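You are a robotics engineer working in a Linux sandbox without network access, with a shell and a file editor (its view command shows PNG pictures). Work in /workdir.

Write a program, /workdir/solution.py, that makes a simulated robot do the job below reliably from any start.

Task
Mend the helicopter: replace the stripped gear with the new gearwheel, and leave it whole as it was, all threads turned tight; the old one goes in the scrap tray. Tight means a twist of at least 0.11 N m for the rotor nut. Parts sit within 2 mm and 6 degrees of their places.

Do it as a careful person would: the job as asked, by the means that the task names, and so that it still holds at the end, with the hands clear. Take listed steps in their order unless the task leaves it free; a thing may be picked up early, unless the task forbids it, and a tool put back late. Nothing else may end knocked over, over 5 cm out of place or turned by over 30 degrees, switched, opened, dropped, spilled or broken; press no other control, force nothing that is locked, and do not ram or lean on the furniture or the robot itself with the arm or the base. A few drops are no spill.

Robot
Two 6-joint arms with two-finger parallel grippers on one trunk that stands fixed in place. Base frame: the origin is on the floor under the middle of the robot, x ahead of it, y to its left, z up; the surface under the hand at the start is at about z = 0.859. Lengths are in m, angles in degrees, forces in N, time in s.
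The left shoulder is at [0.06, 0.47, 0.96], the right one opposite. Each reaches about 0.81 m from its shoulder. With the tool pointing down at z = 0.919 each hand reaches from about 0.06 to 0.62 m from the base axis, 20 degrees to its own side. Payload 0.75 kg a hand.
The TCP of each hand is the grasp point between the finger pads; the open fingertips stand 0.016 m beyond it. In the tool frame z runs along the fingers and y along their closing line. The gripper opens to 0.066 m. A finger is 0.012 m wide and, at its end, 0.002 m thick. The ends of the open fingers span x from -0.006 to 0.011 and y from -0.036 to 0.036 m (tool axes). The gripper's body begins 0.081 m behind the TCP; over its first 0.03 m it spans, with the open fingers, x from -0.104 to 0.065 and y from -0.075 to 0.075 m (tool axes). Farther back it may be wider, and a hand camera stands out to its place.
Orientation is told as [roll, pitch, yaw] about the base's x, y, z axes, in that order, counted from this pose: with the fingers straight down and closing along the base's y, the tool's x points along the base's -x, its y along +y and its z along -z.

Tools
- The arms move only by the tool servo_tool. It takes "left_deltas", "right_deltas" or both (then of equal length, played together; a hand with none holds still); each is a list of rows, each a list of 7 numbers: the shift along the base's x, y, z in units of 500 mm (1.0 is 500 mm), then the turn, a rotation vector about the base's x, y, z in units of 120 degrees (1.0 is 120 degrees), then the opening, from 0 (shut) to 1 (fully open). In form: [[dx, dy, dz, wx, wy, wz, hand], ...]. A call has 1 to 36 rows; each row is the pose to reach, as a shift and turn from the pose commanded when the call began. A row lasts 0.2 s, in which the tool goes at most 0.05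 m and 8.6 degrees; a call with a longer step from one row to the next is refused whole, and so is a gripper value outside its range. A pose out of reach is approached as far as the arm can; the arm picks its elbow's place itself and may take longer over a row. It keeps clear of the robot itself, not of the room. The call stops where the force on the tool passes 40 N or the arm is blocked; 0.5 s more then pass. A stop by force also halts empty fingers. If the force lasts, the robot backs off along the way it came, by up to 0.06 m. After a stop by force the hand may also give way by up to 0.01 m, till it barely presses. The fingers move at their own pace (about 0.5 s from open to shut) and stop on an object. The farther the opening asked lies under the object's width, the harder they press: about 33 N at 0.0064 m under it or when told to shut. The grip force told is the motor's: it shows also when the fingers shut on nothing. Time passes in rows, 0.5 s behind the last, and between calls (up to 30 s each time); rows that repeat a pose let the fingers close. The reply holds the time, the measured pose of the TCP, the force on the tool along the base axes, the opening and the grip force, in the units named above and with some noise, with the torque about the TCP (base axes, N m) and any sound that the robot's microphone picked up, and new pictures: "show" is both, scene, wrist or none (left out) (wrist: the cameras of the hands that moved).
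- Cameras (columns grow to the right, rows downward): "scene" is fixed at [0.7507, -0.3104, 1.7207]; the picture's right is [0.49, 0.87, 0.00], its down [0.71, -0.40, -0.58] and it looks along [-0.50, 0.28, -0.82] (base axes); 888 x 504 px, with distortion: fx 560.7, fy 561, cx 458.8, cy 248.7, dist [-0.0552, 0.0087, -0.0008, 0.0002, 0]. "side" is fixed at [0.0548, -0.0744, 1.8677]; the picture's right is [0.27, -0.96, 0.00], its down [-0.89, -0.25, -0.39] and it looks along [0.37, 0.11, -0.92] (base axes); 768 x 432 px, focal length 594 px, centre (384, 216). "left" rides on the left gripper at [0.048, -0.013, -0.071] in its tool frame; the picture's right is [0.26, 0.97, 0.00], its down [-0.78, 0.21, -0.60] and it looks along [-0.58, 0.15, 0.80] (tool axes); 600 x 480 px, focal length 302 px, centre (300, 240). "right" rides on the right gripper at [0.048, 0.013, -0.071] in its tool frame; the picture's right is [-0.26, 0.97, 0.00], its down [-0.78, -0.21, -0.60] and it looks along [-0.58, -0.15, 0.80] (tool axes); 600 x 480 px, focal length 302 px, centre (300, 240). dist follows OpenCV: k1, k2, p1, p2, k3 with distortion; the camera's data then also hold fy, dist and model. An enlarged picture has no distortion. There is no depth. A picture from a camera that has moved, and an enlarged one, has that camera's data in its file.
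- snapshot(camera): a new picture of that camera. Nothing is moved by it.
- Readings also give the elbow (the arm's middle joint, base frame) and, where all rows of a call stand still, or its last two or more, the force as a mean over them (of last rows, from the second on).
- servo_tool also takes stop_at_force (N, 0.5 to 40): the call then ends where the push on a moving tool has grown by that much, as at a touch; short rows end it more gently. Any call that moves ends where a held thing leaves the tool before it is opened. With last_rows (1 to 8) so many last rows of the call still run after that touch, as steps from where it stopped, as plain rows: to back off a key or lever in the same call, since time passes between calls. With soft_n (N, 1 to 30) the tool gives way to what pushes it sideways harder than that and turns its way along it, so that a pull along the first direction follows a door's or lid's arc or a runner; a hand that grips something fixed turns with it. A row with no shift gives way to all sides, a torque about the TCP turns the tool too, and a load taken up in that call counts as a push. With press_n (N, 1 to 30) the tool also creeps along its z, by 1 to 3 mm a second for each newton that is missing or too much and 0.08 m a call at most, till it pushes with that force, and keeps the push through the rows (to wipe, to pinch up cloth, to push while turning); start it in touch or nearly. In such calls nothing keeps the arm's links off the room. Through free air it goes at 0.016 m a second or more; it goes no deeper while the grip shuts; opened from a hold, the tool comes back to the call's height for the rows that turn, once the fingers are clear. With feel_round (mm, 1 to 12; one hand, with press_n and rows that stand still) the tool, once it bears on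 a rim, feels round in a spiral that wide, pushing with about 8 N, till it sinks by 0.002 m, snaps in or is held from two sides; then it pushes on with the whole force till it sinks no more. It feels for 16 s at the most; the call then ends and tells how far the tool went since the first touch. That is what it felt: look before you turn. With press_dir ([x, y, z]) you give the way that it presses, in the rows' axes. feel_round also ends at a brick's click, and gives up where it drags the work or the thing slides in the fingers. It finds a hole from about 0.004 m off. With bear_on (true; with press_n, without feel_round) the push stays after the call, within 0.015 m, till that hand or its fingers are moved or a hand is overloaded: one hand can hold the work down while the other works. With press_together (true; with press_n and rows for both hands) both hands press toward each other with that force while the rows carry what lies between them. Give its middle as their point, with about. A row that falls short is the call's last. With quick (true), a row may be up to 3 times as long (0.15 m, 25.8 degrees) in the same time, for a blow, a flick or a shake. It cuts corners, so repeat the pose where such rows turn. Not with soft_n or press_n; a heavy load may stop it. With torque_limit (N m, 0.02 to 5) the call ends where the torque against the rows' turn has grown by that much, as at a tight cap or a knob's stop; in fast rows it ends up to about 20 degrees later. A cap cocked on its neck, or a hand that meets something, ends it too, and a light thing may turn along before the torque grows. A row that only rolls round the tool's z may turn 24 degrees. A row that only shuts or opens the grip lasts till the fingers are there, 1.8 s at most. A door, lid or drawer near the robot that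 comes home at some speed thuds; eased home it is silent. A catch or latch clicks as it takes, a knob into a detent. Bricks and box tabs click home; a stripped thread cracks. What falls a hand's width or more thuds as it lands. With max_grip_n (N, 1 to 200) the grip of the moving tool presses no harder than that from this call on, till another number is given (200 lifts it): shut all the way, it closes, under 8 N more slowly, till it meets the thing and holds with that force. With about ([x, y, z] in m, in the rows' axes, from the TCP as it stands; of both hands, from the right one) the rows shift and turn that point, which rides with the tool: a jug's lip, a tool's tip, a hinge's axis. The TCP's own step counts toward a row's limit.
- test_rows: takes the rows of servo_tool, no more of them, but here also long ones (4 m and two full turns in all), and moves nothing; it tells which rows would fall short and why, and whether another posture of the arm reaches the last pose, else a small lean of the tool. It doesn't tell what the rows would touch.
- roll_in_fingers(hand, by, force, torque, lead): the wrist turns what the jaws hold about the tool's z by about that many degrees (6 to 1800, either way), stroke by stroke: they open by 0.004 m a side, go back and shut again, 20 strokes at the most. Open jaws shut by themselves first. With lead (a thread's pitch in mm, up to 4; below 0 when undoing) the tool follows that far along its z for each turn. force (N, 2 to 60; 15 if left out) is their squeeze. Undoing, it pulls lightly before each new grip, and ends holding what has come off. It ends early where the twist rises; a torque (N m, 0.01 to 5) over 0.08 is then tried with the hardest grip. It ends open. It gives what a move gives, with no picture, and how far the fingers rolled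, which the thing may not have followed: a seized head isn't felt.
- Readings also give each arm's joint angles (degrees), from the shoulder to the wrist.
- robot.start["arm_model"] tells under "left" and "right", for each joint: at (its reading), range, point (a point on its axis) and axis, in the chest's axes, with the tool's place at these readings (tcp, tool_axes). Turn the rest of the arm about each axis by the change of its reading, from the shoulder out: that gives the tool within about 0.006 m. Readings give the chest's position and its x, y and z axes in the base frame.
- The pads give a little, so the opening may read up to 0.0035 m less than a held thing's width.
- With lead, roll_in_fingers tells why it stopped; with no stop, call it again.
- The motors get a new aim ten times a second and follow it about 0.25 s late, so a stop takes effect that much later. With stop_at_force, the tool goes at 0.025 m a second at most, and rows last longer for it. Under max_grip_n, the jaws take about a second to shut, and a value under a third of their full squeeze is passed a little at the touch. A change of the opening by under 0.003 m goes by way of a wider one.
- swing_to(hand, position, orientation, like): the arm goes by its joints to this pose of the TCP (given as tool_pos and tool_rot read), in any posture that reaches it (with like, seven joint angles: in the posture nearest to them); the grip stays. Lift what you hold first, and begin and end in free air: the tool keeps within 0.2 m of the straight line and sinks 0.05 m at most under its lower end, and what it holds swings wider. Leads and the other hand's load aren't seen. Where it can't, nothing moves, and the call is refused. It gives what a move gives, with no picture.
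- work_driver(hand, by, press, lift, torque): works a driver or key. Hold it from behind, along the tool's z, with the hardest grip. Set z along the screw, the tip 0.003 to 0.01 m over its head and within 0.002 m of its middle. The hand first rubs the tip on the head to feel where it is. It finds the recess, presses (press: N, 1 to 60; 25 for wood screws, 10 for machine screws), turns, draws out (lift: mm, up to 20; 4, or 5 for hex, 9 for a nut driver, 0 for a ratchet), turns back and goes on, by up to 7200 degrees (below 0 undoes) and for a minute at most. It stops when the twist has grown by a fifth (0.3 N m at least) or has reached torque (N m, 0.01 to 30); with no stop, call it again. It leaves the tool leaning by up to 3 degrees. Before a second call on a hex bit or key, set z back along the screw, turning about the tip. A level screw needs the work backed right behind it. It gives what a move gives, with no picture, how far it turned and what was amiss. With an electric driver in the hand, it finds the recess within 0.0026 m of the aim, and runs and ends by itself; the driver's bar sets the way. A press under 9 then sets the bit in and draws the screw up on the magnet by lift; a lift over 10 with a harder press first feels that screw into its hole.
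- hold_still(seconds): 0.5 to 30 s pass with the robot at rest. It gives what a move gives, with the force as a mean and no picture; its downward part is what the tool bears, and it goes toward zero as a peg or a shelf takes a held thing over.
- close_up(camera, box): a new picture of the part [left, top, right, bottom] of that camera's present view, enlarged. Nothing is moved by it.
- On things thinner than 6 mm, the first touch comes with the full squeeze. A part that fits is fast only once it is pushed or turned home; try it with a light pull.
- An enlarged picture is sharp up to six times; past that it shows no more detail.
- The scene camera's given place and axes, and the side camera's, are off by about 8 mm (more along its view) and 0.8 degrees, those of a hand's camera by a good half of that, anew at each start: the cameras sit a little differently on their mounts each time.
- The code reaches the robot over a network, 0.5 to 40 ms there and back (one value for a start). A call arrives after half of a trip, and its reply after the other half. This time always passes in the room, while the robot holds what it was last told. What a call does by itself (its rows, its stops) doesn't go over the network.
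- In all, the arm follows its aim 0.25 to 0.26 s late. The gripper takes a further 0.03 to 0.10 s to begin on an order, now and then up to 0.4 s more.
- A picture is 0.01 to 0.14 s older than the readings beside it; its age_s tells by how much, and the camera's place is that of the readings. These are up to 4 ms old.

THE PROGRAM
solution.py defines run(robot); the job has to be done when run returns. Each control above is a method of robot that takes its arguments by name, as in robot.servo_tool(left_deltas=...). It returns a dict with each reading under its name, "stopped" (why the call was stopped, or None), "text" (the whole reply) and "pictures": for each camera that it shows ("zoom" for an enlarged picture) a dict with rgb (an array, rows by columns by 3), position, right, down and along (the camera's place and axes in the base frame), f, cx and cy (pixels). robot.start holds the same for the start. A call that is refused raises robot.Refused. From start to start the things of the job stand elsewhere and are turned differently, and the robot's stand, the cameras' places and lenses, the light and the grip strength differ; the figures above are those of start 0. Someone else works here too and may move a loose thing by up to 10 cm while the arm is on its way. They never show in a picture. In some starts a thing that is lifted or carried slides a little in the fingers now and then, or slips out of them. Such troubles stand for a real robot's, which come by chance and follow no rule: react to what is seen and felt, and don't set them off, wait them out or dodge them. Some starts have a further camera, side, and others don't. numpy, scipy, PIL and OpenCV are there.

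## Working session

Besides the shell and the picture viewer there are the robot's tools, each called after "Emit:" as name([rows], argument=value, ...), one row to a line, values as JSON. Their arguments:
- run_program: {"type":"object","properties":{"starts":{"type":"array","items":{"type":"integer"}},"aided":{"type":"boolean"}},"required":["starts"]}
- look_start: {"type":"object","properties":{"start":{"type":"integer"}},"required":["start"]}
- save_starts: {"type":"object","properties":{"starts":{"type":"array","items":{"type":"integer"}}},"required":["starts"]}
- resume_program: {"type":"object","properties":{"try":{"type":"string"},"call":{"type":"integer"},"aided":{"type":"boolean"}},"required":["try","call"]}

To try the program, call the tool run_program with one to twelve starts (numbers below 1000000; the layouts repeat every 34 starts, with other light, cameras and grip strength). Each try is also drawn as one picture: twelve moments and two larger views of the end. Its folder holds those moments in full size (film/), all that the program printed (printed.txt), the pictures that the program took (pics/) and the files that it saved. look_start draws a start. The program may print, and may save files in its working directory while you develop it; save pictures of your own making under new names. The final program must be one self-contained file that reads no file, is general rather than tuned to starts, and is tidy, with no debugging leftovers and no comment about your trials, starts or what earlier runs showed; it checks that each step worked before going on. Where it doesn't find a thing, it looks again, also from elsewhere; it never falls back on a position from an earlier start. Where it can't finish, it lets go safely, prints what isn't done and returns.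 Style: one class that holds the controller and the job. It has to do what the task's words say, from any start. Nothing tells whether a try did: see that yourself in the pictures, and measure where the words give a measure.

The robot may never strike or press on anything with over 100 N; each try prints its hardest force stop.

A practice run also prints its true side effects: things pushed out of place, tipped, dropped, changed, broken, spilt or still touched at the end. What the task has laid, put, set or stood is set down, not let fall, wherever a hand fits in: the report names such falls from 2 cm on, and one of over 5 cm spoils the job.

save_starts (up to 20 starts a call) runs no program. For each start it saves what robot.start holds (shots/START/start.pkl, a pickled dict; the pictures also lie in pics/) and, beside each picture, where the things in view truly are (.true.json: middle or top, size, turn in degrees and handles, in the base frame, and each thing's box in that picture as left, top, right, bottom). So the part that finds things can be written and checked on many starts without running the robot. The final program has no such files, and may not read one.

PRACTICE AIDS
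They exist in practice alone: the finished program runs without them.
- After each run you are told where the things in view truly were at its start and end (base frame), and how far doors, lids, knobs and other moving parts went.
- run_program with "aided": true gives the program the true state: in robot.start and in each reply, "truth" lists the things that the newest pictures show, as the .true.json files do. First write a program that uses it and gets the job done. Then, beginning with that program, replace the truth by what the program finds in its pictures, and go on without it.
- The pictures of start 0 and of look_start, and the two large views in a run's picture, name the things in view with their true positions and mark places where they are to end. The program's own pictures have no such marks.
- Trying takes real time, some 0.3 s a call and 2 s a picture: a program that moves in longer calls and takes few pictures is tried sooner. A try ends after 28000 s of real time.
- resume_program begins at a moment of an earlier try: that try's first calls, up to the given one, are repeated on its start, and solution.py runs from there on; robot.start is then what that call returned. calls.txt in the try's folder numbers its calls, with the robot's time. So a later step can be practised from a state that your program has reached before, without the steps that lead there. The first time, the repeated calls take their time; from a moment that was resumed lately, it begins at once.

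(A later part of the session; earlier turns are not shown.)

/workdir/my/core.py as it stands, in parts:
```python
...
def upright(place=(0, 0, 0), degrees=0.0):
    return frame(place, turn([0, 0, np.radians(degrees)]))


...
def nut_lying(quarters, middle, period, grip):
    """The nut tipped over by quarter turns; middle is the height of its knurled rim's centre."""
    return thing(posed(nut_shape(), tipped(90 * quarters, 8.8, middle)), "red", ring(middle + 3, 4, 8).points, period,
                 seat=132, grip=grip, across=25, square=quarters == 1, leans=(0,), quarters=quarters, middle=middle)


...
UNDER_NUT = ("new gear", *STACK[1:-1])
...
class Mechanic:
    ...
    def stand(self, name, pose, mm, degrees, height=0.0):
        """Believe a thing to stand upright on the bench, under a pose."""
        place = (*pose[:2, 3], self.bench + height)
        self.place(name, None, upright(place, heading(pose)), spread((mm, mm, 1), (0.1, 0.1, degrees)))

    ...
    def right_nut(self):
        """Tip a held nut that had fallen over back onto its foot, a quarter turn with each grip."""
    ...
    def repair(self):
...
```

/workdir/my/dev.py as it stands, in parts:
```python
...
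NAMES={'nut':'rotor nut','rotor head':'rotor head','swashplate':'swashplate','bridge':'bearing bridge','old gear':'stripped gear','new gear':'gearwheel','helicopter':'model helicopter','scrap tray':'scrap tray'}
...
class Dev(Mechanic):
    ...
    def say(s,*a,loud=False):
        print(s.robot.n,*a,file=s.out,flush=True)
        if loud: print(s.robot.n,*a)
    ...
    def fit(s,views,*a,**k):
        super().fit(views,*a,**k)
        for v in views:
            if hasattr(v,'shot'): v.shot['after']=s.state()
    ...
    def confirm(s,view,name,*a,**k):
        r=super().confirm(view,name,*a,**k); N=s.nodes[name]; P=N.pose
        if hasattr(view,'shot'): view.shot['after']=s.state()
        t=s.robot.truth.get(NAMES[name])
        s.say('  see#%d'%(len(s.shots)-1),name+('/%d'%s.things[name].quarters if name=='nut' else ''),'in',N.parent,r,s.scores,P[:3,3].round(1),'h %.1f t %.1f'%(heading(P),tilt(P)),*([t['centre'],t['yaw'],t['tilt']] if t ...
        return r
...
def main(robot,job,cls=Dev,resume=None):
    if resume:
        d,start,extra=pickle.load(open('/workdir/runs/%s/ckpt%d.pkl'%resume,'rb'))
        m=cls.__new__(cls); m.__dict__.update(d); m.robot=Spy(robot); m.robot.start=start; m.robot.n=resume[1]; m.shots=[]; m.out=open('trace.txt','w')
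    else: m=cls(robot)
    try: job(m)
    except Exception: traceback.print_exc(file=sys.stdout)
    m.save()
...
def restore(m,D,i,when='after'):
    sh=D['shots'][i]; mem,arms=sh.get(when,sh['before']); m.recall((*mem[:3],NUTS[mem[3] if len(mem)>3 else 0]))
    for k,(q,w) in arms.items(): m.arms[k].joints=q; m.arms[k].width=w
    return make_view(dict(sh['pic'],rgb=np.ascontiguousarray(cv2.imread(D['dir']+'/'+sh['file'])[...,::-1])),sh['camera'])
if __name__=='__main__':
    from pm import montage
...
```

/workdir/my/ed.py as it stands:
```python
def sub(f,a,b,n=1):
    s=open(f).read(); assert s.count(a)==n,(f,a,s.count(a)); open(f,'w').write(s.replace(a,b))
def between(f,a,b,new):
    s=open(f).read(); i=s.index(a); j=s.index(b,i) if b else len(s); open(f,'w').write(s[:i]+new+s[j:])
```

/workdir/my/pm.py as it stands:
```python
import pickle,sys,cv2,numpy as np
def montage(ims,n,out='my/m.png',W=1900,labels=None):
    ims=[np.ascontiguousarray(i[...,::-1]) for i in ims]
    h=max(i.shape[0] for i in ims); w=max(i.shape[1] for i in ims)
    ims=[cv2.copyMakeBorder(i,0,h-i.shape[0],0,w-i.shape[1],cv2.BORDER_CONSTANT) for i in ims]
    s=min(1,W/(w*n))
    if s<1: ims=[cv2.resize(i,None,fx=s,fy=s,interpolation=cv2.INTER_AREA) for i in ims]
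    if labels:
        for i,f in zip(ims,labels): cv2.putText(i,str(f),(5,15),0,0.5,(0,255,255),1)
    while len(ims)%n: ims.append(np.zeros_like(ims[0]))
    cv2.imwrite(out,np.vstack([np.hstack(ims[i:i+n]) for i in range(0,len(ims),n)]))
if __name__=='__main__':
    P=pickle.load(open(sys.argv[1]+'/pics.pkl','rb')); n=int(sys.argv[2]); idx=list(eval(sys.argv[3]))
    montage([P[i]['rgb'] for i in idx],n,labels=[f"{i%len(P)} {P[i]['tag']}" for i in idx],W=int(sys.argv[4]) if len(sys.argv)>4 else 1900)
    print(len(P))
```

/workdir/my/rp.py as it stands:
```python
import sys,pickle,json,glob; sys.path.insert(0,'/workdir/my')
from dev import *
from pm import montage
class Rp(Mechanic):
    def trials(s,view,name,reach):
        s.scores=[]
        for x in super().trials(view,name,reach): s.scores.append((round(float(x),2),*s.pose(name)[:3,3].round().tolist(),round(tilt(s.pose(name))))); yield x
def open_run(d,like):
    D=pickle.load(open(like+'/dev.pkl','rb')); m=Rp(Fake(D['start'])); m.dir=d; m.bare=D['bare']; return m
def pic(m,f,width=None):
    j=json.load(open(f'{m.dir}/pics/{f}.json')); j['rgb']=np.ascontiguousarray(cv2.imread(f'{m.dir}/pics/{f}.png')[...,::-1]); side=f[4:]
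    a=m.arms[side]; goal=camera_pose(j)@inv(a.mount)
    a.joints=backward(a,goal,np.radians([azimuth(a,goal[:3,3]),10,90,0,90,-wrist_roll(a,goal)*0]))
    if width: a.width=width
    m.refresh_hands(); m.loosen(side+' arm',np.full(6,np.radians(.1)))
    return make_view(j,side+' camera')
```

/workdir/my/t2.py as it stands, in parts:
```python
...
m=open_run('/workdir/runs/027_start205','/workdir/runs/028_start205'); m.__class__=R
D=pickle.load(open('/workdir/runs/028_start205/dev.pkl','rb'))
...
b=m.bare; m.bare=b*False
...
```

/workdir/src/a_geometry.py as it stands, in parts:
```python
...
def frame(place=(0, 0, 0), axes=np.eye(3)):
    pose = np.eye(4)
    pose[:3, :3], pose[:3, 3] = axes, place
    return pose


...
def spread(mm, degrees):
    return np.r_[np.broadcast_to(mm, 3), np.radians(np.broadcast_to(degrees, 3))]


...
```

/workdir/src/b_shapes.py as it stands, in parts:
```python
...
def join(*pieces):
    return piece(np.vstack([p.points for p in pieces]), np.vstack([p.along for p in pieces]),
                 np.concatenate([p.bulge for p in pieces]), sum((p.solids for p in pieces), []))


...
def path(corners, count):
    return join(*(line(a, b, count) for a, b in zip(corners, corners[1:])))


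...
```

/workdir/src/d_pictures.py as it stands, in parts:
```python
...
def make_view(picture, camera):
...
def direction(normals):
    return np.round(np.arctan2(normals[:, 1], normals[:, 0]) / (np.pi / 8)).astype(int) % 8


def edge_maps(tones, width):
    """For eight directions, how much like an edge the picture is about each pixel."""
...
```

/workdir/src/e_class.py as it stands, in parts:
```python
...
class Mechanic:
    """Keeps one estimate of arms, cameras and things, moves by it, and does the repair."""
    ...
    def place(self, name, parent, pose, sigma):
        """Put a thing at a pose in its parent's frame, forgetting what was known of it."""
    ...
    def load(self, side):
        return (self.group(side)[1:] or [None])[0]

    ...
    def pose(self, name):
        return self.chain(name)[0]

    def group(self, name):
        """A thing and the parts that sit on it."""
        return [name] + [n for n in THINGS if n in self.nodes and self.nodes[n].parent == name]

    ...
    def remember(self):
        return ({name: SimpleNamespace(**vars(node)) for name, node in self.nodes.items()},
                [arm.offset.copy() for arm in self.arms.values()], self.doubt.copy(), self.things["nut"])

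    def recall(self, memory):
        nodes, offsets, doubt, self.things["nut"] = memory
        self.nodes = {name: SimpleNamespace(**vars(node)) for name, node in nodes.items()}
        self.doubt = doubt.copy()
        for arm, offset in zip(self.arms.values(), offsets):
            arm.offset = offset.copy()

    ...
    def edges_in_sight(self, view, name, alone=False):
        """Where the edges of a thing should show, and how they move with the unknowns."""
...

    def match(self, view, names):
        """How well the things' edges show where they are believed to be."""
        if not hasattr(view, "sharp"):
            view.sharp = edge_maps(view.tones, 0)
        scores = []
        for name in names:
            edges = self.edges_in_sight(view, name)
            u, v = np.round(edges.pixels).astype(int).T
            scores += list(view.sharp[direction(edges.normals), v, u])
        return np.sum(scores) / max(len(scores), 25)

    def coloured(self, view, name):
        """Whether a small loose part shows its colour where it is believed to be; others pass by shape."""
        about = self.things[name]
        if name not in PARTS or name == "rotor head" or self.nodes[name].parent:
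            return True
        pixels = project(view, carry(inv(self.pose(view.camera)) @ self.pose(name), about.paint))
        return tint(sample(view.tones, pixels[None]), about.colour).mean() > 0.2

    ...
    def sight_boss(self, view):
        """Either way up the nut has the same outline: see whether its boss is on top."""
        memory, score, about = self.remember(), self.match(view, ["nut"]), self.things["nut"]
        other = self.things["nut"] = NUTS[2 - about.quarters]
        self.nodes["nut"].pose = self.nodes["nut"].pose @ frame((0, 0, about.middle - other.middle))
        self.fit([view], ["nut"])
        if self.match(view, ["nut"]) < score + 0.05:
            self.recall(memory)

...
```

```bash
cd /workdir/my; cat > boss.py <<'E'
from rp import *
import re,glob
def ev(m,v):
    if not hasattr(v,'sharp'): v.sharp=edge_maps(v.tones,0)
    e=m.edges_in_sight(v,'nut'); u,w=np.round(e.pixels).astype(int).T; s=v.sharp[direction(e.normals),w,u]
    r=norm(e.local[:,:2],axis=1); return s[r>10].sum(),s[(r<10)&(r>5)].sum(),s[r<5].sum(),((r<10)&(r>5)).sum()
def both(m,v):
    mem=m.remember(); out=[]
    for q in (0,2):
        about=m.things['nut']; other=m.things['nut']=NUTS[q]
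        m.nodes['nut'].pose=m.nodes['nut'].pose@frame((0,0,about.middle-other.middle)); m.fit([v],['nut']); out.append(ev(m,v)); m.recall(mem)
    return np.array(out)
if __name__=='__main__':
  for d in sorted(glob.glob('/workdir/runs/02[128]_start*')):
    try: m,D=load(d)
    except Exception as e: print(d,e); continue
    out=[]
    for i,sh in enumerate(D['shots']):
        nodes=sh.get('after',sh['before'])[0][0]
        if 'nut' in nodes and nodes['nut'].parent=='left' and sh['pic']['f']>400 and sh['tag'].startswith('start'):
            v=restore(m,D,i); b=both(m,v); out.append('%d:(%+.1f %+.1f %+.1f)'%(i,*(b[1]-b[0])[:3]))
    print(d[-12:],' '.join(out))
E
timeout 550 python3 boss.py
cat >> t2.py <<'E'
from boss import both
for f,z in (('558_left','559_zoom'),('562_left','563_zoom'),('575_left','576_zoom'),('579_left','580_zoom'),('584_left','585_zoom'),('594_left','595_zoom'),('602_left','603_zoom')):
    v=pic(m,f,24); m.things['nut']=NUTS[0]; m.place('nut','left',frame((0,0,16.5),DOWN),spread((2,.5,2),2))
    Mechanic.sight_boss,keep=(lambda s,v:None),Mechanic.sight_boss; m.__class__=Rp
    m.confirm(v,'nut',least=.2)
    j=json.load(open(f'{m.dir}/pics/{z}.json')); j['rgb']=np.ascontiguousarray(cv2.imread(f'{m.dir}/pics/{z}.png')[...,::-1]); zv=make_view(j,'left camera')
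    m.fit([zv],['nut']); b=both(m,v); bz=both(m,zv); print(f,m.scores[-1][0],m.nodes['nut'].pose[:3,3],(b[1]-b[0])[:3],(bz[1]-bz[0])[:3],bz[1])
E
python3 t2.py | tail -7
```

```text
021_start101 
021_start102 104:(+0.2 +0.2 -6.5) 106:(+0.3 +0.1 -6.4) 108:(+0.9 +1.3 -6.4) 110:(-2.5 +1.5 -6.7)
021_start103 107:(-0.1 -0.3 -6.4) 109:(-0.4 -0.3 -4.1) 111:(+0.0 +1.3 -5.2) 113:(+0.7 +0.5 -5.3)
021_start104 104:(+0.8 +0.3 -6.6) 106:(-0.4 +0.4 -5.1) 108:(-0.7 +0.5 -6.7) 110:(+0.8 +0.7 -6.9)
021_start105 
021_start106 104:(-0.1 -0.4 -5.5) 106:(-0.3 -0.0 -4.0) 108:(+1.2 +0.4 -5.2) 110:(+1.0 +0.8 -6.3)
021_start107 104:(-0.2 -0.0 -6.8) 106:(-0.0 -0.5 -4.0) 108:(+1.4 +0.8 -6.3) 110:(-2.1 +1.5 -5.3)
021_start108 110:(+0.2 -0.2 -6.8) 112:(-0.6 -0.6 -7.0) 114:(+1.3 +0.8 -4.9) 116:(+0.5 +0.5 -5.8)
021_start109 
021_start110 
021_start111 104:(-0.8 -0.7 -6.6) 106:(-0.6 -0.5 -6.1) 108:(-0.9 +0.5 -8.6) 110:(-1.5 +0.1 -8.2)
021_start112 106:(+0.1 +0.3 -6.6) 108:(-0.4 +0.7 -6.0) 110:(-0.6 +0.6 -6.7) 112:(-0.4 -0.5 -5.8)
s/022_start0 121:(+1.1 -0.7 -6.7) 123:(-0.2 -0.5 -6.8) 125:(-0.2 +0.8 -5.8) 127:(+0.7 +0.0 -7.2)
022_start101 107:(+0.6 +0.4 -6.9) 109:(+0.5 +0.2 -6.7) 111:(+1.7 +0.6 -5.4) 113:(+0.4 +0.2 -5.1)
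022_start105 111:(+0.2 +0.0 -7.5) 113:(+0.3 +0.1 -7.1) 115:(-0.1 +0.4 -6.8) 117:(+1.2 +0.4 -6.9)
022_start109 121:(+0.0 +0.1 -6.5) 123:(-0.1 -0.2 -7.0) 125:(-0.6 +0.6 -6.7) 127:(+0.6 +0.5 -6.5)
022_start110 113:(-0.2 -0.5 -6.7) 115:(-1.1 -0.5 -6.0) 117:(-3.0 +0.4 -5.1) 119:(-1.7 -0.1 -5.7)
022_start111 113:(+0.4 -0.6 -6.0) 115:(+0.3 -0.6 -6.3) 117:(+0.8 +1.1 -8.3) 119:(-0.4 +2.4 -8.7)
028_start205 125:(+0.6 +0.0 -7.8) 127:(+0.3 +0.5 -4.6) 129:(+2.5 -0.1 -5.7) 131:(+2.0 +0.0 -3.8)
028_start206 
028_start208 110:(+0.1 -0.0 -7.0) 112:(-0.6 +0.2 -4.8) 114:(-0.8 -0.2 -8.2) 116:(-0.8 +1.6 -8.0)
028_start209 106:(+1.2 +0.2 -7.5) 108:(+0.4 +0.2 -4.9) 110:(+0.1 +0.3 -6.0) 112:(+0.6 +0.9 -5.8)
028_start212 108:(+0.5 -0.1 -7.7) 110:(+0.2 -0.2 -4.7) 112:(-1.1 -0.3 -6.5) 114:(-0.8 -0.4 -7.1)
558_left 0.41 [ 1.09  0.33 21.16] [ 0.38 11.85  3.84] [ 0.26 11.41  4.5 ] [10.52 11.41  6.57 27.  ]
562_left 0.44 [ 0.87  0.22 21.21] [-0.33 10.51  0.86] [-0.22 12.39  1.8 ] [12.34 12.39  3.8  27.  ]
575_left 0.41 [ 2.01  0.13 18.32] [ 0.57  7.76 -0.69] [0.07 6.15 0.39] [12.63  6.15  1.92 27.  ]
579_left 0.37 [ 2.04  0.02 18.38] [0.06 8.78 0.3 ] [-0.22  6.7  -0.03] [10.74  6.7   1.54 27.  ]
584_left 0.37 [ 0.82  0.14 19.29] [0.31 8.4  0.47] [ 0.25 12.27  0.65] [13.62 12.27  2.65 26.  ]
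594_left 0.45 [ 1.35  0.06 18.88] [-0.07  7.85  2.83] [0.22 7.32 2.72] [18.17  7.32  3.97 27.  ]
602_left 0.54 [ 0.72  0.14 19.43] [-0.16  6.13 -1.02] [-0.37  8.37  1.17] [17.82  8.37  2.66 26.  ]
```

```bash
cd /workdir/my; grep -E "DROPPED|see#(29|30|32|33) " ../runs/025_start2/trace.txt | cut -c1-170 | head; cat > boss2.py <<'E'
from boss import *
for d in sorted(glob.glob('/workdir/runs/02[12458]_start*')):
    idx=[]
    for l in open(d+'/trace.txt'):
        g=re.match(r'\d+\s+see#(\d+) nut(/\d)? in (\w+) True',l)
        if g and g.group(3)!='helicopter': idx.append((int(g.group(1)),g.group(3)))
    if not idx: continue
    m,D=load(d); out=[]
    for i,par in idx:
        v=restore(m,D,i)
        if m.nodes['nut'].parent=='helicopter': continue
        b=both(m,v); out.append('%s%d:%+.0f'%(par[0],i,(b[1]-b[0])[:3].sum()))
    print(d[-12:],' '.join(out))
E
timeout 550 python3 boss2.py
```

```text
163 DROPPED nut [0.316, 0.189, 0.874] -62.0 180
166   see#29 nut in None True [0.22, 0.36, 0.79] [310.6 184.4 864.3] h -0.0 t 0.0 [0.316, 0.189, 0.874] -62.0 180
168   see#30 nut in None True [0.69] [311.  184.6 863.8] h -0.0 t 0.0 [0.316, 0.189, 0.874] -62.0 180
173   see#32 nut in None True [0.79] [311.  184.3 862.5] h -0.0 t 0.0 [0.316, 0.189, 0.874] -62.0 180
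175   see#33 nut in None True [0.69] [311.1 184.  862.3] h -0.0 t 0.0 [0.316, 0.189, 0.874] -62.0 180
021_start101 l26:-8 N27:-9
021_start102 l26:-3 N27:-7 N101:-3 N102:-8 l103:-6 l105:-6
021_start103 l26:-6 N27:-8 N104:-3 N105:-9 l106:-8 l108:-8
021_start104 l26:-6 N27:-8 N101:-3 N102:-9 l103:-7 l105:-6
021_start105 l26:-6 N27:-7
021_start106 l26:-6 N27:-7 N101:-4 N102:-8 l103:-7 l105:-6
021_start107 l26:-5 N27:-8 N101:-3 N102:-9 l103:-8 l105:-8
021_start108 l26:-7 N27:-8 N107:-3 N108:-7 l109:-5 l111:-7
021_start109 l30:-7 N31:-10
021_start110 l26:-7 N27:-7
021_start111 l26:-4 N27:-8 N101:-3 N102:-8 l103:-7 l105:-7
021_start112 l26:-5 N27:-8 N103:-3 N104:-7 l105:-8 l107:-6
s/022_start0 l27:-4 N28:-8 N118:-4 N119:-6 l120:-8 l122:-6
022_start101 l27:-8 N28:-8 N104:-3 N105:-7 l106:-8 l108:-8
022_start105 l29:-6 N30:-9 N108:-4 N109:-9 l110:-7 l112:-8
022_start109 l31:-7 N32:-8 N118:-4 N119:-9 l120:-6 l122:-8
022_start110 l29:-7 N30:-8 N110:-3 N111:-8 l112:-6 l114:-6
022_start111 l33:-7 N34:-8 N110:-3 N111:-9 l112:-8 l114:-8
s/024_start2 N29:+0 N30:+2
/024_start23 N28:+0 N30:-0 N31:-4 N32:-7 N33:-5 l34:-10 l36:-8 N37:-5
s/024_start9 N30:+2 N31:+0
s/025_start2 N29:+7 N30:+11 N32:+9 N33:+12 N35:+7 N36:+12 N38:+8 N39:+12 N41:+5 N42:+11 N44:+5 N45:+12 N47:+6 N48:+13 N50:+6 N51:+7 N53:+9 N54:+13 N56:+8 N57:+11
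/025_start23 N29:-2 N30:-1 N32:-4 N33:+0 N35:-4 N36:+1 N38:-4 N39:-1 N41:-2 N42:-0 N44:-3 N45:+2 N47:-2 N48:-1 N50:-4 N51:+1 N53:-1 N54:-1 N56:-3 N57:-1
028_start205 l28:-7 N29:-7 N122:-3 N123:-7 l124:-9 l126:-1
028_start206 l28:-5 l29:-5 l30:-6 l31:-6 l32:-5 l33:-5 l34:-4 l35:-4 l36:-4 l37:-4 l38:-3 l39:-3 l40:-2 l41:-3 l42:-2 l43:-3 l44:-3 l45:-4 l46:-2 l47:-3 N48:-7
028_start208 l28:-5 N29:-8 N103:-4 N104:-7 N105:-2 N106:+0 N107:-3 N108:-8 l109:-7 l111:-9
028_start209 l28:-4 N29:-8 N103:-4 N104:-8 l105:-8 l107:-9
028_start212 l28:-4 N29:-8 N105:-5 N106:-7 l107:-7 l109:-6
```

```bash
cd /workdir/my; for d in 024_start2 024_start23 024_start9 025_start23; do echo $d; grep -E "DROPPED|see#(28|29|30|31|32|33) nut" ../runs/$d/trace.txt | cut -c1-170 | head -8; done; python3 dev.py ../runs/025_start23 3 '[29,30,45]'
```

```text
024_start2
165 DROPPED nut [0.416, 0.193, 0.874] 135.0 0
168   see#29 nut in None True [0.0, 0.0, 0.0, 0.45, 0.42, 0.0, 0.0, -0.04, -0.04, 0.38] [403.1 186.6 829.7] h 17.0 t 0.0 [0.416, 0.193, 0.874] 135.0 0
170   see#30 nut in None True [-0.02, 0.58] [409.4 173.8 847.3] h 17.0 t 0.0 [0.416, 0.193, 0.874] 135.0 0
188 DROPPED rotor head [0.339, 0.207, 0.883] -83.0 1
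024_start23
152   see#28 nut in None True [0.11, 0.36, 0.41, 0.33, 0.33, 0.42, 0.32, 0.36, 0.35, 0.42] [478.9 286.6 831.3] h 0.0 t 0.0 [0.495, 0.192, 0.875] 104.0 2
154   see#29 nut in None False [-0.02, 0.0, -0.04] [478.9 286.6 831.3] h 0.0 t 0.0 [0.495, 0.192, 0.875] 104.0 2
156   see#30 nut in None True [-0.01, 0.19, 0.56] [504.4 200.6 864.5] h -0.0 t 0.0 [0.495, 0.192, 0.875] 104.0 2
158   see#31 nut in None True [0.71] [504.2 201.  864.9] h -0.0 t 0.0 [0.495, 0.192, 0.875] 104.0 2
162   see#32 nut in None True [0.65] [505.5 200.9 867.8] h -0.0 t 0.0 [0.495, 0.192, 0.875] 104.0 2
164   see#33 nut in None True [0.62] [506.1 201.1 868. ] h -0.0 t 0.0 [0.495, 0.192, 0.875] 104.0 2
024_start9
159 DROPPED nut [0.41, 0.172, 0.881] -148.0 90
162   see#29 nut in None False [0.0, 0.0, 0.17, 0.0, 0.0, 0.0, 0.0, -0.04, -0.04, -0.04] [401.9 127.6 868.1] h 2.2 t 0.0 [0.41, 0.172, 0.881] -148.0 90
164   see#30 nut in None True [0.26, 0.3, 0.33, 0.28, 0.32, 0.33, 0.35, 0.28, 0.33, 0.31] [413.8 159.4 828.9] h -0.0 t 0.0 [0.41, 0.172, 0.881] -148.0 90
166   see#31 nut in None True [0.0, 0.0, 0.35] [404.5 189.2 829.6] h 0.0 t 5.5 [0.41, 0.172, 0.881] -148.0 90
184 DROPPED rotor head [0.333, 0.159, 0.911] -102.0 28
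025_start23
159 DROPPED nut [0.392, 0.224, 0.874] 150.0 0
162   see#29 nut in None True [0.19, 0.08, 0.8] [402.  231.2 867.2] h -0.0 t 0.0 [0.392, 0.224, 0.874] 150.0 0
164   see#30 nut in None True [0.78] [402.2 231.4 865.5] h -0.0 t 0.0 [0.392, 0.224, 0.874] 150.0 0
167   see#31 nut in None False [0.0, 0.0, 0.21] [402.2 231.4 865.5] h -0.0 t 0.0 [0.392, 0.224, 0.874] 150.0 0
169   see#32 nut in None True [0.81] [402.1 231.2 865.2] h -0.0 t 0.0 [0.392, 0.224, 0.874] 150.0 0
171   see#33 nut in None True [0.77] [402.3 231.1 865.1] h -0.0 t 0.0 [0.392, 0.224, 0.874] 150.0 0
58
```

View /workdir/my/m.png

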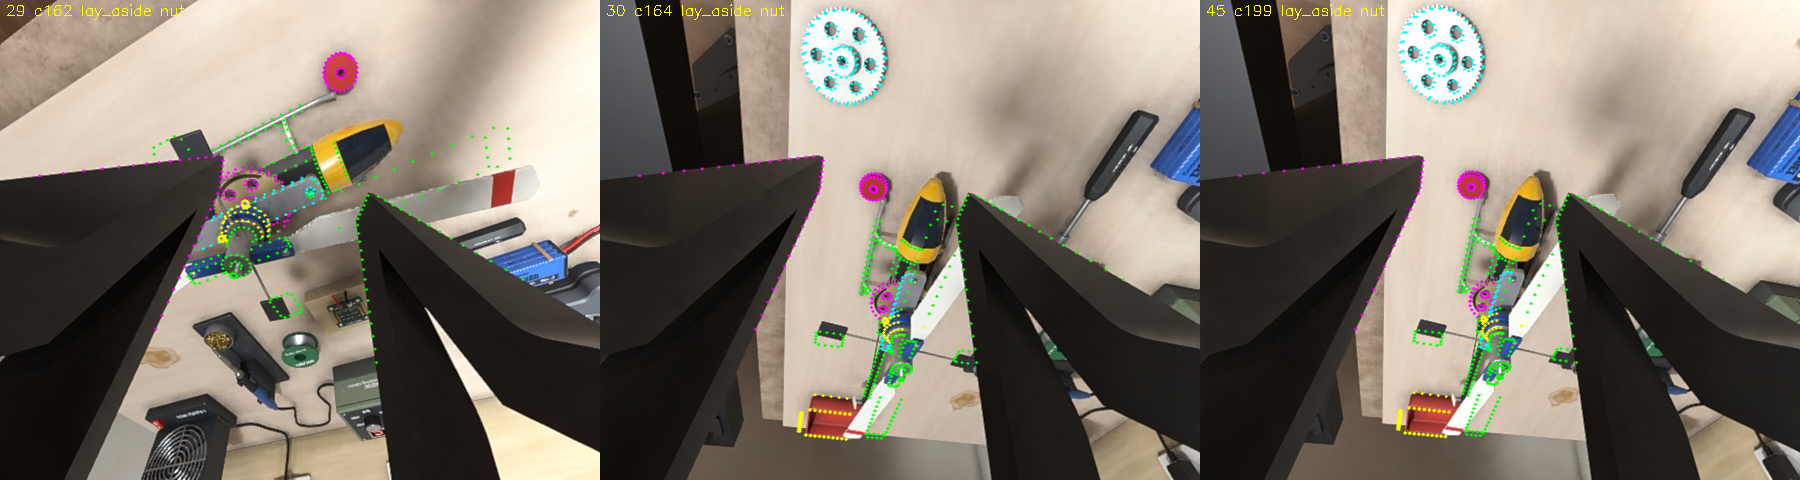

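```bash
cd /workdir; python3 - <<'E'
import sys; sys.path.insert(0,'my')
from ed import *
f='src/e_class.py'
between(f,'    def match(self, view, names):','    def coloured(','''    def evidence(self, view, name):
        """For each sample of a thing's edges, how well it shows where it is believed to be."""
        if not hasattr(view, "sharp"):
            view.sharp = edge_maps(view.tones, 0)
        edges = self.edges_in_sight(view, name)
        u, v = np.round(edges.pixels).astype(int).T
        return view.sharp[direction(edges.normals), v, u]

    def match(self, view, names):
        scores = np.concatenate([self.evidence(view, name) for name in names])
        return scores.sum() / max(len(scores), 25)

''')
sub(f,'self.remember(), self.match(view, ["nut"]), self.things["nut"]','self.remember(), self.evidence(view, "nut").sum(), self.things["nut"]')
sub(f,'if self.match(view, ["nut"]) < score + 0.05:','if self.evidence(view, "nut").sum() < score + 3:')
E
bash my/build.sh; cd my; python3 t2.py | head -16 | tail -9; cat dry.py | head -40
```

```text
  boss 0 0.83 -> 0.64
True [(0.83, 367.0, 388.0, 861.0, 0)] 2 [367.42 387.98 864.75]
  boss 0 0.83 -> 0.63
True [(0.83, 367.0, 388.0, 868.0, 0)] 2 [367.22 388.03 871.85]
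  boss 2 0.51 -> 0.49
True [(0.51, 368.0, 388.0, 871.0, 0)] 2 [368.09 387.74 870.92]
  boss 0 0.49 -> 0.52
True [(0.49, 368.0, 388.0, 867.0, 0)] 2 [368.56 387.6  871.3 ]
558_left 0.41 [ 1.14  0.37 21.12] [ 0.   12.05  3.68] [ 0.21 11.63  4.38] [ 9.98 11.63  6.38 27.  ]
from dev import *
import json,tempfile,time
class Stub:
    class Refused(Exception): pass
    def __init__(s,start):
        s.start=start; s.r=dict(start); s.arms={k:make_arm(start,k) for k in SIDES}; s.t=0; s.rows=0
        for k,a in s.arms.items(): a.joints=np.radians(start[k+'_joint angles'])[JOINTS]; a.aim=forward(a,a.joints)[0]
    def put(s,k,T):
        a=s.arms[k]; a.joints=backward(a,T,a.joints); P=forward(a,a.joints)[0]
        if norm(gap(T,P)[:3])>3: print('short',k,gap(T,P)[:3])
        if np.abs(a.joints[5])>np.radians(172): print('roll limit',np.degrees(a.joints))
        s.r[k+'_tool_pos']=P[:3,3]/1e3; s.r[k+'_tool_rot']=Rotation.from_matrix(P[:3,:3]@DOWN).as_euler('xyz',degrees=True); s.r[k+'_joint angles']=np.degrees(np.insert(a.joints,2,0))
    def swing_to(s,hand,position,orientation,like):
        a=s.arms[hand]; a.joints=np.radians(like)[JOINTS]; a.aim=pointing_down(np.array(position)*1e3,orientation[2]); s.put(hand,a.aim); return dict(s.r)
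    def servo_tool(s,**k):
        for side in SIDES:
            if side+'_deltas' in k:
                a=s.arms[side]; last=a.aim; assert len(k[side+'_deltas'])<=36
                for d in k[side+'_deltas']:
                    T=moved(a.aim,np.array(d[:6])*np.repeat([500,np.radians(120)],3)); g=gap(T,last); last=T
                    assert norm(g[:3])<50 and np.degrees(norm(g[3:]))<24; s.put(side,T); s.t+=.2
                a.aim=last; s.t+=.5; s.r[side+'_width']=d[6]*.066 if d[6] else s.across/1e3
        s.r['clock']=s.t; return dict(s.r)
    def snapshot(s,camera): return dict(s.r)
    def close_up(s,camera,box): return dict(s.r,pictures={'zoom':s.r['pictures'][camera]})
class Dry(Dev):
    def note(s,*a): s.shots.append(0)
    def checkpoint(s): pass
    def trials(s,*a): s.scores=[]; yield .6
    def fit(s,*a,**k): pass
    def sight_fingers(s,side): return 1
    def sight_heading(s,*a): pass
    def sight_boss(s,*a): pass
    def coloured(s,*a): return True
    def overview(s,view,name):
        t=TR[NAMES[name] if name!='helicopter' else 'rotor nut']; return [upright(np.array(t.get('centre',t.get('top')))*1e3)]
    def chart(s,view):
        X=MAP_LOW+np.indices(s.bare.shape)[::-1].T.transpose(1,0,2)*MAP_GRAIN-s.pose('helicopter')[:2,3]
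        s.bare=(abs(X[...,0])<136)&(X[...,1]<700)&(X[...,1]>-470)
    def close_on(s,side,name,*a): s.robot.r.across=THINGS[name].across; super().close_on(side,name,*a)
```

```bash
cd /workdir; cat > my/flip.py <<'E'
from dev import *
import core
class Flip(Dev):
    """test harness: turns the nut over on purpose, and shifts the helicopter's home"""
    shift=True
    def flip(s):
        real=core.NUTS; alt=[]
        for q,a in zip((-2,-1,0),real[::-1]):
            t=nut_lying(q,a.middle,a.period,a.grip); t.quarters=q+2; t.square=q==-1; alt.append(t)
        core.NUTS=tuple(alt); s.things['nut']=alt[2]
        try: s.right_nut()
        finally: core.NUTS=real
        t=s.robot.truth[NAMES['nut']]; s.say('FLIPPED',t['centre'],t['tilt'],loud=True)
        s.things['nut']=real[0]; s.stand('nut',s.pose('nut'),2,3)
        if s.shift: s.home=s.home@upright((8,-8,0),18)
    def lower(s,side,name,*a):
        try: super().lower(side,name,*a)
        finally:
            t=s.robot.truth[NAMES[name]]; s.say('LOWERED',name,s.things[name].quarters if name=='nut' else '',t['centre'],t['yaw'],t['tilt'],loud=name=='nut')
    def steps(s):
        core.UNDER_NUT=('old gear',)+core.UNDER_NUT[1:]
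        a=super().steps(); return a[:2]+[('flip',s.flip)]+a[-3:]
E
cat > solution.py <<'E'
import sys; sys.path.insert(0,'/workdir/my')
from flip import *
def run(robot): main(robot,lambda m:m.repair(),Flip)
E
```

```text
(no output)
```

Emit:
run_program(starts=[2,9,31], aided=true)

```text
start 2: the program ran to its end; ended at 348 s after 215 calls; force stops 0; side effects: none; picture: runs/029_start2/film.png
truly, at the start (base frame, m): gearwheel middle [0.278, 0.238, 0.876], turned 64.0 degrees; bearing bridge middle [0.398, 0.07, 0.945], turned -90.0 degrees; swashplate middle [0.398, 0.07, 0.961], turned -90.0 degrees; rotor head middle [0.398, 0.07, 0.985], turned -90.0 degrees; rotor nut middle [0.398, 0.07, 1.006], turned -90.0 degrees; stripped gear middle [0.398, 0.07, 0.928], turned -90.0 degrees; scrap tray top [0.363, -0.315, 0.872], turned -90.0 degrees; model helicopter middle [0.398, -0.008, 0.938], turned -90.0 degrees; scrap tray middle [0.363, -0.315, 0.881], turned -90.0 degrees; brass wool ball middle [0.57, -0.09, 0.888], turned -90.0 degrees; nut driver middle [0.555, 0.22, 0.877], turned 180.0 degrees; speed controller board middle [0.59, 0.09, 0.882], turned -90.0 degrees
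truly, at the end (base frame, m): gearwheel middle [0.278, 0.238, 0.876], turned 64.0 degrees; bearing bridge middle [0.394, 0.071, 0.945], turned -90.0 degrees; swashplate middle [0.394, 0.071, 0.961], turned -90.0 degrees; rotor head middle [0.394, 0.071, 0.985], turned -90.0 degrees; rotor nut middle [0.407, 0.426, 0.874], turned -174.0 degrees; stripped gear middle [0.394, 0.07, 0.928], turned -90.0 degrees; scrap tray top [0.363, -0.315, 0.872], turned -90.0 degrees; nut driver middle [0.555, 0.22, 0.877], turned 180.0 degrees; blue battery plus lead middle [0.603, 0.387, 0.872]; flight battery middle [0.615, 0.291, 0.883], turned 91.0 degrees; blue battery minus lead middle [0.611, 0.387, 0.872]; blue battery plug middle [0.61, 0.46, 0.872], turned 1.0 degrees; white battery plug middle [0.557, 0.51, 0.872], turned 179.0 degrees; throttle stick middle [0.707, 0.344, 0.925], turned to -27.0 degrees (shut -27.0, open 27.0); yaw gimbal middle [0.718, 0.344, 0.904], turned to 0.0 degrees (shut 0.0, open 25.0); transmitter power switch middle [0.717, 0.3, 0.911], turned to -12.0 degrees (shut -12.0, open 12.0)
truly, parts that move: tape measure hook slides from 0 (shut) to 50 (open) mm: -0 at the start, -0 to -0 on the way, -0 at the end; pitch stick turns from 0 (shut) to 27 (open) degrees: -0 at the start, -0 to -0 on the way, -0 at the end; roll gimbal turns from 0 (shut) to 25 (open) degrees: 0 at the start, 0 to 0 on the way, 0 at the end; drone battery socket turns from 0 (shut) to 25 (open) degrees: -0 at the start, -0 to -0 on the way, -0 at the end; rear left motor turns from 0 (shut) to 360 (open) degrees: -0 at the start, -0 to -0 on the way, -0 at the end; temperature dial turns from 0 (shut) to 240 (open) degrees: 0 at the start, 0 to 0 on the way, 0 at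 the end; throttle stick turns from -27 (shut) to 27 (open) degrees: -27 at the start, -27 to -27 on the way, -27 at the end; transmitter power switch turns from -12 (shut) to 12 (open) degrees: -12 at the start, -12 to -12 on the way, -12 at the end
168 LOWERED nut 2 [0.407, 0.426, 0.874] -174.0 0
Trying again: the left arm stopped: it fell short.
Trying again: the left arm stopped: it fell short.
Trying again: the left arm stopped: it fell short.
Trying again: the left arm stopped: it fell short.
Stopped: the left arm does not reach so far. Not done: flip; start the nut; tighten the nut; see that all parts sit right.
Trying again: the left arm stopped: it fell short.
Trying again: the left arm stopped: it fell short.
Trying again: the left arm stopped: it fell short.
Trying again: the left arm stopped: it fell short.
Trying again: the left arm stopped: it fell short.
Trying again: the left arm stopped: it fell short.
Trying again: the left arm stopped: it fell short.
Trying again: the left arm stopped: it fell short.
Trying again: the left arm stopped: it fell short.
Trying again: the left arm stopped: it fell short.
The left hand is not clear: it went wrong again and again.

start 9: the program ran to its end; ended at 327 s after 194 calls; force stops 0; side effects: none; picture: runs/029_start9/film.png
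truly, at the start (base frame, m): gearwheel middle [0.431, 0.344, 0.876], turned 110.0 degrees; bearing bridge middle [0.398, 0.07, 0.945], turned -90.0 degrees; swashplate middle [0.398, 0.07, 0.961], turned -90.0 degrees; rotor head middle [0.398, 0.07, 0.985], turned -90.0 degrees; rotor nut middle [0.398, 0.07, 1.006], turned -90.0 degrees; stripped gear middle [0.398, 0.07, 0.928], turned -90.0 degrees; scrap tray top [0.363, -0.315, 0.872], turned -90.0 degrees; model helicopter middle [0.398, -0.008, 0.938], turned -90.0 degrees; scrap tray middle [0.363, -0.315, 0.881], turned -90.0 degrees; nut driver middle [0.555, 0.22, 0.877], turned 180.0 degrees; brass wool ball middle [0.57, -0.09, 0.888], turned -90.0 degrees; speed controller board middle [0.59, 0.09, 0.882], turned -90.0 degrees; flight battery middle [0.615, 0.291, 0.883], turned 91.0 degrees
truly, at the end (base frame, m): gearwheel middle [0.431, 0.344, 0.876], turned 110.0 degrees; bearing bridge middle [0.395, 0.072, 0.945], turned -90.0 degrees; swashplate middle [0.395, 0.072, 0.961], turned -68.0 degrees; rotor head middle [0.396, 0.072, 0.985], turned -60.0 degrees; rotor nut middle [0.416, 0.142, 0.88], turned 102.0 degrees; stripped gear middle [0.395, 0.072, 0.928], turned -90.0 degrees; scrap tray top [0.363, -0.315, 0.872], turned -90.0 degrees; white battery minus lead middle [0.559, 0.583, 0.872]; white battery plug middle [0.557, 0.51, 0.872], turned 179.0 degrees; white battery plus lead middle [0.566, 0.583, 0.872]; flight battery middle [0.558, 0.679, 0.883], turned -91.0 degrees; scrap tray middle [0.363, -0.315, 0.881], turned -90.0 degrees; orange battery minus lead middle [0.629, 0.623, 0.872]; blue battery plug middle [0.61, 0.46, 0.872], turned 1.0 degrees; orange battery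 plug middle [0.631, 0.55, 0.872], turned -178.0 degrees; tape measure middle [0.504, 0.854, 0.881], turned -114.0 degrees
truly, parts that move: tape measure hook slides from 0 (shut) to 50 (open) mm: -0 at the start, -0 to -0 on the way, -0 at the end; pitch stick turns from 0 (shut) to 27 (open) degrees: -0 at the start, -0 to -0 on the way, -0 at the end; roll gimbal turns from 0 (shut) to 25 (open) degrees: 0 at the start, 0 to 0 on the way, 0 at the end; drone battery socket turns from 0 (shut) to 25 (open) degrees: -0 at the start, -0 to -0 on the way, -0 at the end; rear left motor turns from 0 (shut) to 360 (open) degrees: -0 at the start, -0 to -0 on the way, -0 at the end; throttle stick turns from -27 (shut) to 27 (open) degrees: -27 at the start, -27 to -27 on the way, -27 at the end; soldering station switch turns from -12 (shut) to 12 (open) degrees: -12 at the start, -12 to -12 on the way, -12 at the end; temperature dial turns from 0 (shut) to 240 (open) degrees: 0 at the start, 0 to 0 on the way, 0 at the end
151 SLIP nut g 7.3 height 169 on mast [ 61. 156.] moved (tool x,y) [ 62. -70.] ([0.416, 0.142, 0.88], 90)
Trying again: the nut slipped out of the fingers.
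Trying again: the left arm stopped: it fell short.
Trying again: the left arm stopped: it fell short.
Trying again: the left arm stopped: it fell short.
Trying again: the left arm stopped: it fell short.
Trying again: the left arm stopped: it fell short.
Trying again: the left arm stopped: it fell short.
Trying again: the left arm stopped: it fell short.
Trying again: the left arm stopped: it fell short.
Trying again: the left arm stopped: it fell short.
Stopped: it went wrong again and again. Not done: flip; start the nut; tighten the nut; see that all parts sit right.

start 31: the program ran to its end; ended at 1202 s after 660 calls; force stops 0; side effects: none; picture: runs/029_start31/film.png
truly, at the start (base frame, m): gearwheel middle [0.597, 0.212, 0.876], turned 62.0 degrees; bearing bridge middle [0.498, 0.22, 0.945], turned -90.0 degrees; swashplate middle [0.498, 0.22, 0.961], turned -90.0 degrees; rotor head middle [0.498, 0.22, 0.985], turned -90.0 degrees; rotor nut middle [0.498, 0.22, 1.006], turned -90.0 degrees; stripped gear middle [0.498, 0.22, 0.928], turned -90.0 degrees; scrap tray top [0.463, -0.165, 0.872], turned -90.0 degrees; model helicopter middle [0.498, 0.142, 0.938], turned -90.0 degrees; scrap tray middle [0.463, -0.165, 0.881], turned -90.0 degrees
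truly, at the end (base frame, m): gearwheel middle [0.597, 0.212, 0.876], turned 62.0 degrees; bearing bridge middle [0.5, 0.217, 0.945], turned -79.0 degrees; swashplate middle [0.5, 0.217, 0.961], turned -80.0 degrees; rotor head middle [0.5, 0.217, 0.985], turned -80.0 degrees; rotor nut middle [0.5, 0.217, 1.006], turned 52.0 degrees; stripped gear middle [0.5, 0.217, 0.928], turned -79.0 degrees; scrap tray top [0.463, -0.165, 0.872], turned -90.0 degrees
truly, parts that move: temperature dial turns from 0 (shut) to 240 (open) degrees: 0 at the start, 0 to 0 on the way, 0 at the end; pitch stick turns from 0 (shut) to 27 (open) degrees: -0 at the start, -0 to -0 on the way, -0 at the end; tape measure hook slides from 0 (shut) to 50 (open) mm: -0 at the start, -0 to -0 on the way, -0 at the end; roll gimbal turns from 0 (shut) to 25 (open) degrees: 0 at the start, 0 to 0 on the way, 0 at the end; transmitter power switch turns from -12 (shut) to 12 (open) degrees: -12 at the start, -12 to -12 on the way, -12 at the end; throttle stick turns from -27 (shut) to 27 (open) degrees: -27 at the start, -27 to -27 on the way, -27 at the end; soldering station switch turns from -12 (shut) to 12 (open) degrees: -12 at the start, -12 to -12 on the way, -12 at the end
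171 LOWERED nut 2 [0.51, 0.59, 0.874] -19.0 0
189 LOWERED nut 1 [0.51, 0.59, 0.88] 29.0 90
205 LOWERED nut 0 [0.511, 0.587, 0.874] 97.0 180
205 FLIPPED [0.511, 0.587, 0.874] 180
227 LOWERED nut 2 [0.508, 0.59, 0.874] 97.0 180
244 LOWERED nut 1 [0.512, 0.586, 0.88] 29.0 90
261 LOWERED nut 0 [0.511, 0.586, 0.874] -38.0 0
283 LOWERED nut 0 [0.408, 0.455, 0.874] -38.0 0
The nut is tight at about 0.20 N m.
The helicopter is mended.
```

```bash
cd /workdir; tail -42 runs/029_start2/trace.txt | cut -c1-200; echo; tail -40 runs/029_start9/trace.txt | cut -c1-200; python3 - <<'E'
import pickle,numpy as np
D=pickle.load(open('/workdir/runs/029_start2/dev.pkl','rb'))
print(D['start']['arm_model']['left']['range'])
for n,name,k,r in D['log'][166:184]: print(n,name,r['left_joint angles'],r['left_tool_pos'],r['left_tool_rot'],r['stopped'])
print(D['log'][172][3]['text'])
E
```

```text
155   see#24 helicopter in None True [0.49] [385.1  63.1 868.3] h -0.8 t 0.0 [0.394, -0.007, 0.938] -90.0 0
156   nut height 137.6
157   push miss [-0.2 -0.5 -2.4] foot [ -0.3  -0.9 143.1] h -0.2 tip [  0.09  -3.21 147.84] yaw 98.3 tilt 0.6 F [-9.5, 12.8, -6.9] Tz 0.01 w 24.9 g 23.4 
158   see#26 helicopter in None True [0.45, 0.46, 0.46] [384.5  63.1 868.1] h -0.9 t 0.0 [0.394, -0.007, 0.938] -90.0 0
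159   nut height 143.3
160 STEP flip  t=263
160 spot ('left', 'nut') [ 16. 354.] 29
163   see#28 nut/2 in left True [0.57] [ 0.1  0.2 19.5] h 99.4 t 179.0 [0.406, 0.425, 0.889] -176.0 0
164   push miss [0.8 0.8 1.7] foot [ 16.5 355.2  -1.3] h 30.3 tip [ 18.53 352.98   2.12] yaw 129.1 tilt 0.8 F [-2.6, 1.0, 9.9] Tz 0.0 w 24.6 g 6.2 
168   see#29 nut/2 in None True [0.66] [405.5 418.8 867.9] h 29.7 t 0.0 [0.407, 0.426, 0.874] -174.0 0
168 LOWERED nut 2 [0.407, 0.426, 0.874] -174.0 0
172 MISHAP flip  the left arm stopped: it fell short
172 spot ('left', 'nut') [ 16. 354.] -151
173   push miss [ 0.2  0.1 -0.6] tip [ 52.99 277.84 167.34] yaw -14.1 tilt 28.5 F [-5.7, 1.8, -3.6] Tz 0.09 w 41.0 g 0.1 
176 MISHAP flip  the left arm stopped: it fell short
176 spot ('left', 'nut') [ 16. 354.] -151
177   push miss [ 0.1  0.  -4.3] tip [ 53.72 277.88 163.73] yaw -14.1 tilt 29.0 F [-2.8, 1.0, -1.3] Tz 0.01 w 41.0 g 0.2 
180 MISHAP flip  the left arm stopped: it fell short
180 spot ('left', 'nut') [ 16. 354.] -151
181   push miss [ 0.4 -0.1 -8.8] tip [ 54.36 278.08 159.12] yaw -13.9 tilt 29.4 F [3.3, -0.5, 3.1] Tz -0.06 w 41.0 g 0.0 
184 MISHAP flip  the left arm stopped: it fell short
184 spot ('left', 'nut') [ 16. 354.] -151
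185   push miss [ -0.1  -0.4 -11.9] tip [ 54.02 277.71 156.09] yaw -13.6 tilt 30.2 F [1.9, 0.3, 0.0] Tz -0.05 w 41.0 g 0.1 
186 MISHAP flip  the left arm does not reach so far
186 STEP unload left t=317
186 STEP rest left t=317
188 MISHAP rest left the left arm stopped: it fell short
189   push miss [  0.    0.  -15.1] tip [ 54.11 278.15 152.93] yaw -13.5 tilt 30.9 F [-2.9, 0.9, 0.5] Tz 0.0 w 41.0 g 0.1 
192 MISHAP rest left the left arm stopped: it fell short
193   push miss [  0.1  -0.2 -20.8] tip [ 54.65 277.8  147.24] yaw -13.6 tilt 31.4 F [9.4, -2.4, 4.6] Tz -0.05 w 41.0 g 0.0 
196 MISHAP rest left the left arm stopped: it fell short
197   push miss [  0.    0.  -25.4] tip [ 54.65 278.02 142.59] yaw -13.6 tilt 32.1 F [6.6, -2.3, 1.7] Tz -0.03 w 41.0 g 0.1 
200 MISHAP rest left the left arm stopped: it fell short
201   push miss [ -0.1  -0.5 -28.2] tip [ 54.21 277.95 139.77] yaw -13.3 tilt 32.9 F [2.1, -1.3, -0.1] Tz -0.07 w 41.0 g 0.1 
204 MISHAP rest left the left arm stopped: it fell short
206 MISHAP rest left the left arm stopped: it fell short
208 MISHAP rest left the left arm stopped: it fell short
210 MISHAP rest left the left arm stopped: it fell short
212 MISHAP rest left the left arm stopped: it fell short
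214 MISHAP rest left the left arm stopped: it fell short
214 STEP unload right t=346
214 STEP rest right t=346

148   see#26 helicopter in None True [0.48] [393.1  72.3 869.2] h 0.1 t 0.0 [0.395, -0.005, 0.938] -90.0 0
149   nut height 146.0
150 STEP flip  t=246
150 spot ('left', 'nut') [ 13. 445.] 150
151 STOPPED stopped in row 17 (left hand): the held thing left the tool; the commanded pose is now the
151 SLIP nut g 7.3 height 169 on mast [ 61. 156.] moved (tool x,y) [ 62. -70.] ([0.416, 0.142, 0.88], 90)
151 TEXT ['heard: thud']
152 MISHAP flip  the nut slipped out of the fingers
153 spot ('left', 'nut') [ 13. 445.] -30
154   push miss [-0.  -0.1 -0. ] tip [ 61.14 156.1  170.35] yaw 18.4 tilt 1.4 F [-8.2, 4.9, -3.6] Tz 0.01 w 16.0 g 0.1 
157 MISHAP flip  the left arm stopped: it fell short
157 spot ('left', 'nut') [ 13. 445.] -30
158   push miss [-1.  -0.7 -0.1] tip [-23.12  34.14 195.3 ] yaw 38.7 tilt 110.4 F [-5.6, 5.9, 21.8] Tz -0.08 w 16.0 g 0.1 
161 MISHAP flip  the left arm stopped: it fell short
161 spot ('left', 'nut') [ 13. 445.] -30
162   push miss [-0.5 -0.5 -0.2] tip [-41.86  17.8  205.36] yaw 39.1 tilt 123.0 F [-4.8, 4.2, 29.4] Tz -0.02 w 16.0 g 0.0 
165 MISHAP flip  the left arm stopped: it fell short
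165 spot ('left', 'nut') [ 13. 445.] -30
166   push miss [ 0.1 -0.1 -0. ] tip [-39.12  14.68 211.98] yaw 38.0 tilt 123.6 F [-3.2, 6.1, 6.8] Tz 0.03 w 16.0 g 0.0 
169 MISHAP flip  the left arm stopped: it fell short
169 spot ('left', 'nut') [ 13. 445.] -30
170   push miss [-0.  -0.1 -0.1] tip [-38.5   13.42 212.64] yaw 37.4 tilt 123.8 F [-2.4, -0.3, 3.3] Tz 0.08 w 16.0 g 0.1 
173 MISHAP flip  the left arm stopped: it fell short
173 spot ('left', 'nut') [ 13. 445.] -30
174   push miss [ 0.1 -0.1  0.1] tip [-38.21  12.84 212.92] yaw 37.3 tilt 123.7 F [-2.1, 6.2, 1.8] Tz 0.05 w 16.0 g 0.0 
177 MISHAP flip  the left arm stopped: it fell short
177 spot ('left', 'nut') [ 13. 445.] -30
178   push miss [ 0.1 -0.1 -0. ] tip [-37.78  11.46 212.38] yaw 37.1 tilt 124.1 F [-2.6, 7.2, 5.0] Tz 0.06 w 16.0 g 0.0 
181 MISHAP flip  the left arm stopped: it fell short
181 spot ('left', 'nut') [ 13. 445.] -30
182   push miss [ 0.1  0.  -0. ] tip [-37.49  11.08 213.07] yaw 37.0 tilt 124.0 F [-2.1, 6.6, 2.4] Tz -0.01 w 16.0 g 0.0 
185 MISHAP flip  the left arm stopped: it fell short
185 spot ('left', 'nut') [ 13. 445.] -30
186   push miss [-0.   0.   0.1] tip [-37.39  10.78 212.76] yaw 37.0 tilt 124.0 F [-1.2, 1.7, 1.2] Tz 0.03 w 16.0 g 0.0 
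189 MISHAP flip  the left arm stopped: it fell short
189 STEP unload left t=315
189 STEP rest left t=315
190   push miss [0.1 0.  0. ] tip [-37.21  10.71 212.55] yaw 37.1 tilt 124.0 F [-0.9, 0.1, 2.2] Tz 0.04 w 16.0 g 0.0 
193 STEP unload right t=325
193 STEP rest right t=325
[[-175.0, 175.0], [-104.0, 70.0], [0.0, 0.0], [2.0, 178.0], [-175.0, 175.0], [-105.0, 126.0], [-175.0, 175.0]]
167 servo_tool [8.2, 4.4, 0.0, 112.2, -1.7, 63.4, 137.2] [0.4078, 0.425, 0.92] [-1.1, -1.1, 128.2] NoneTraceback (most recent call last):
  File "<stdin>", line 4, in <module>
KeyError: 'left_joint angles'
```

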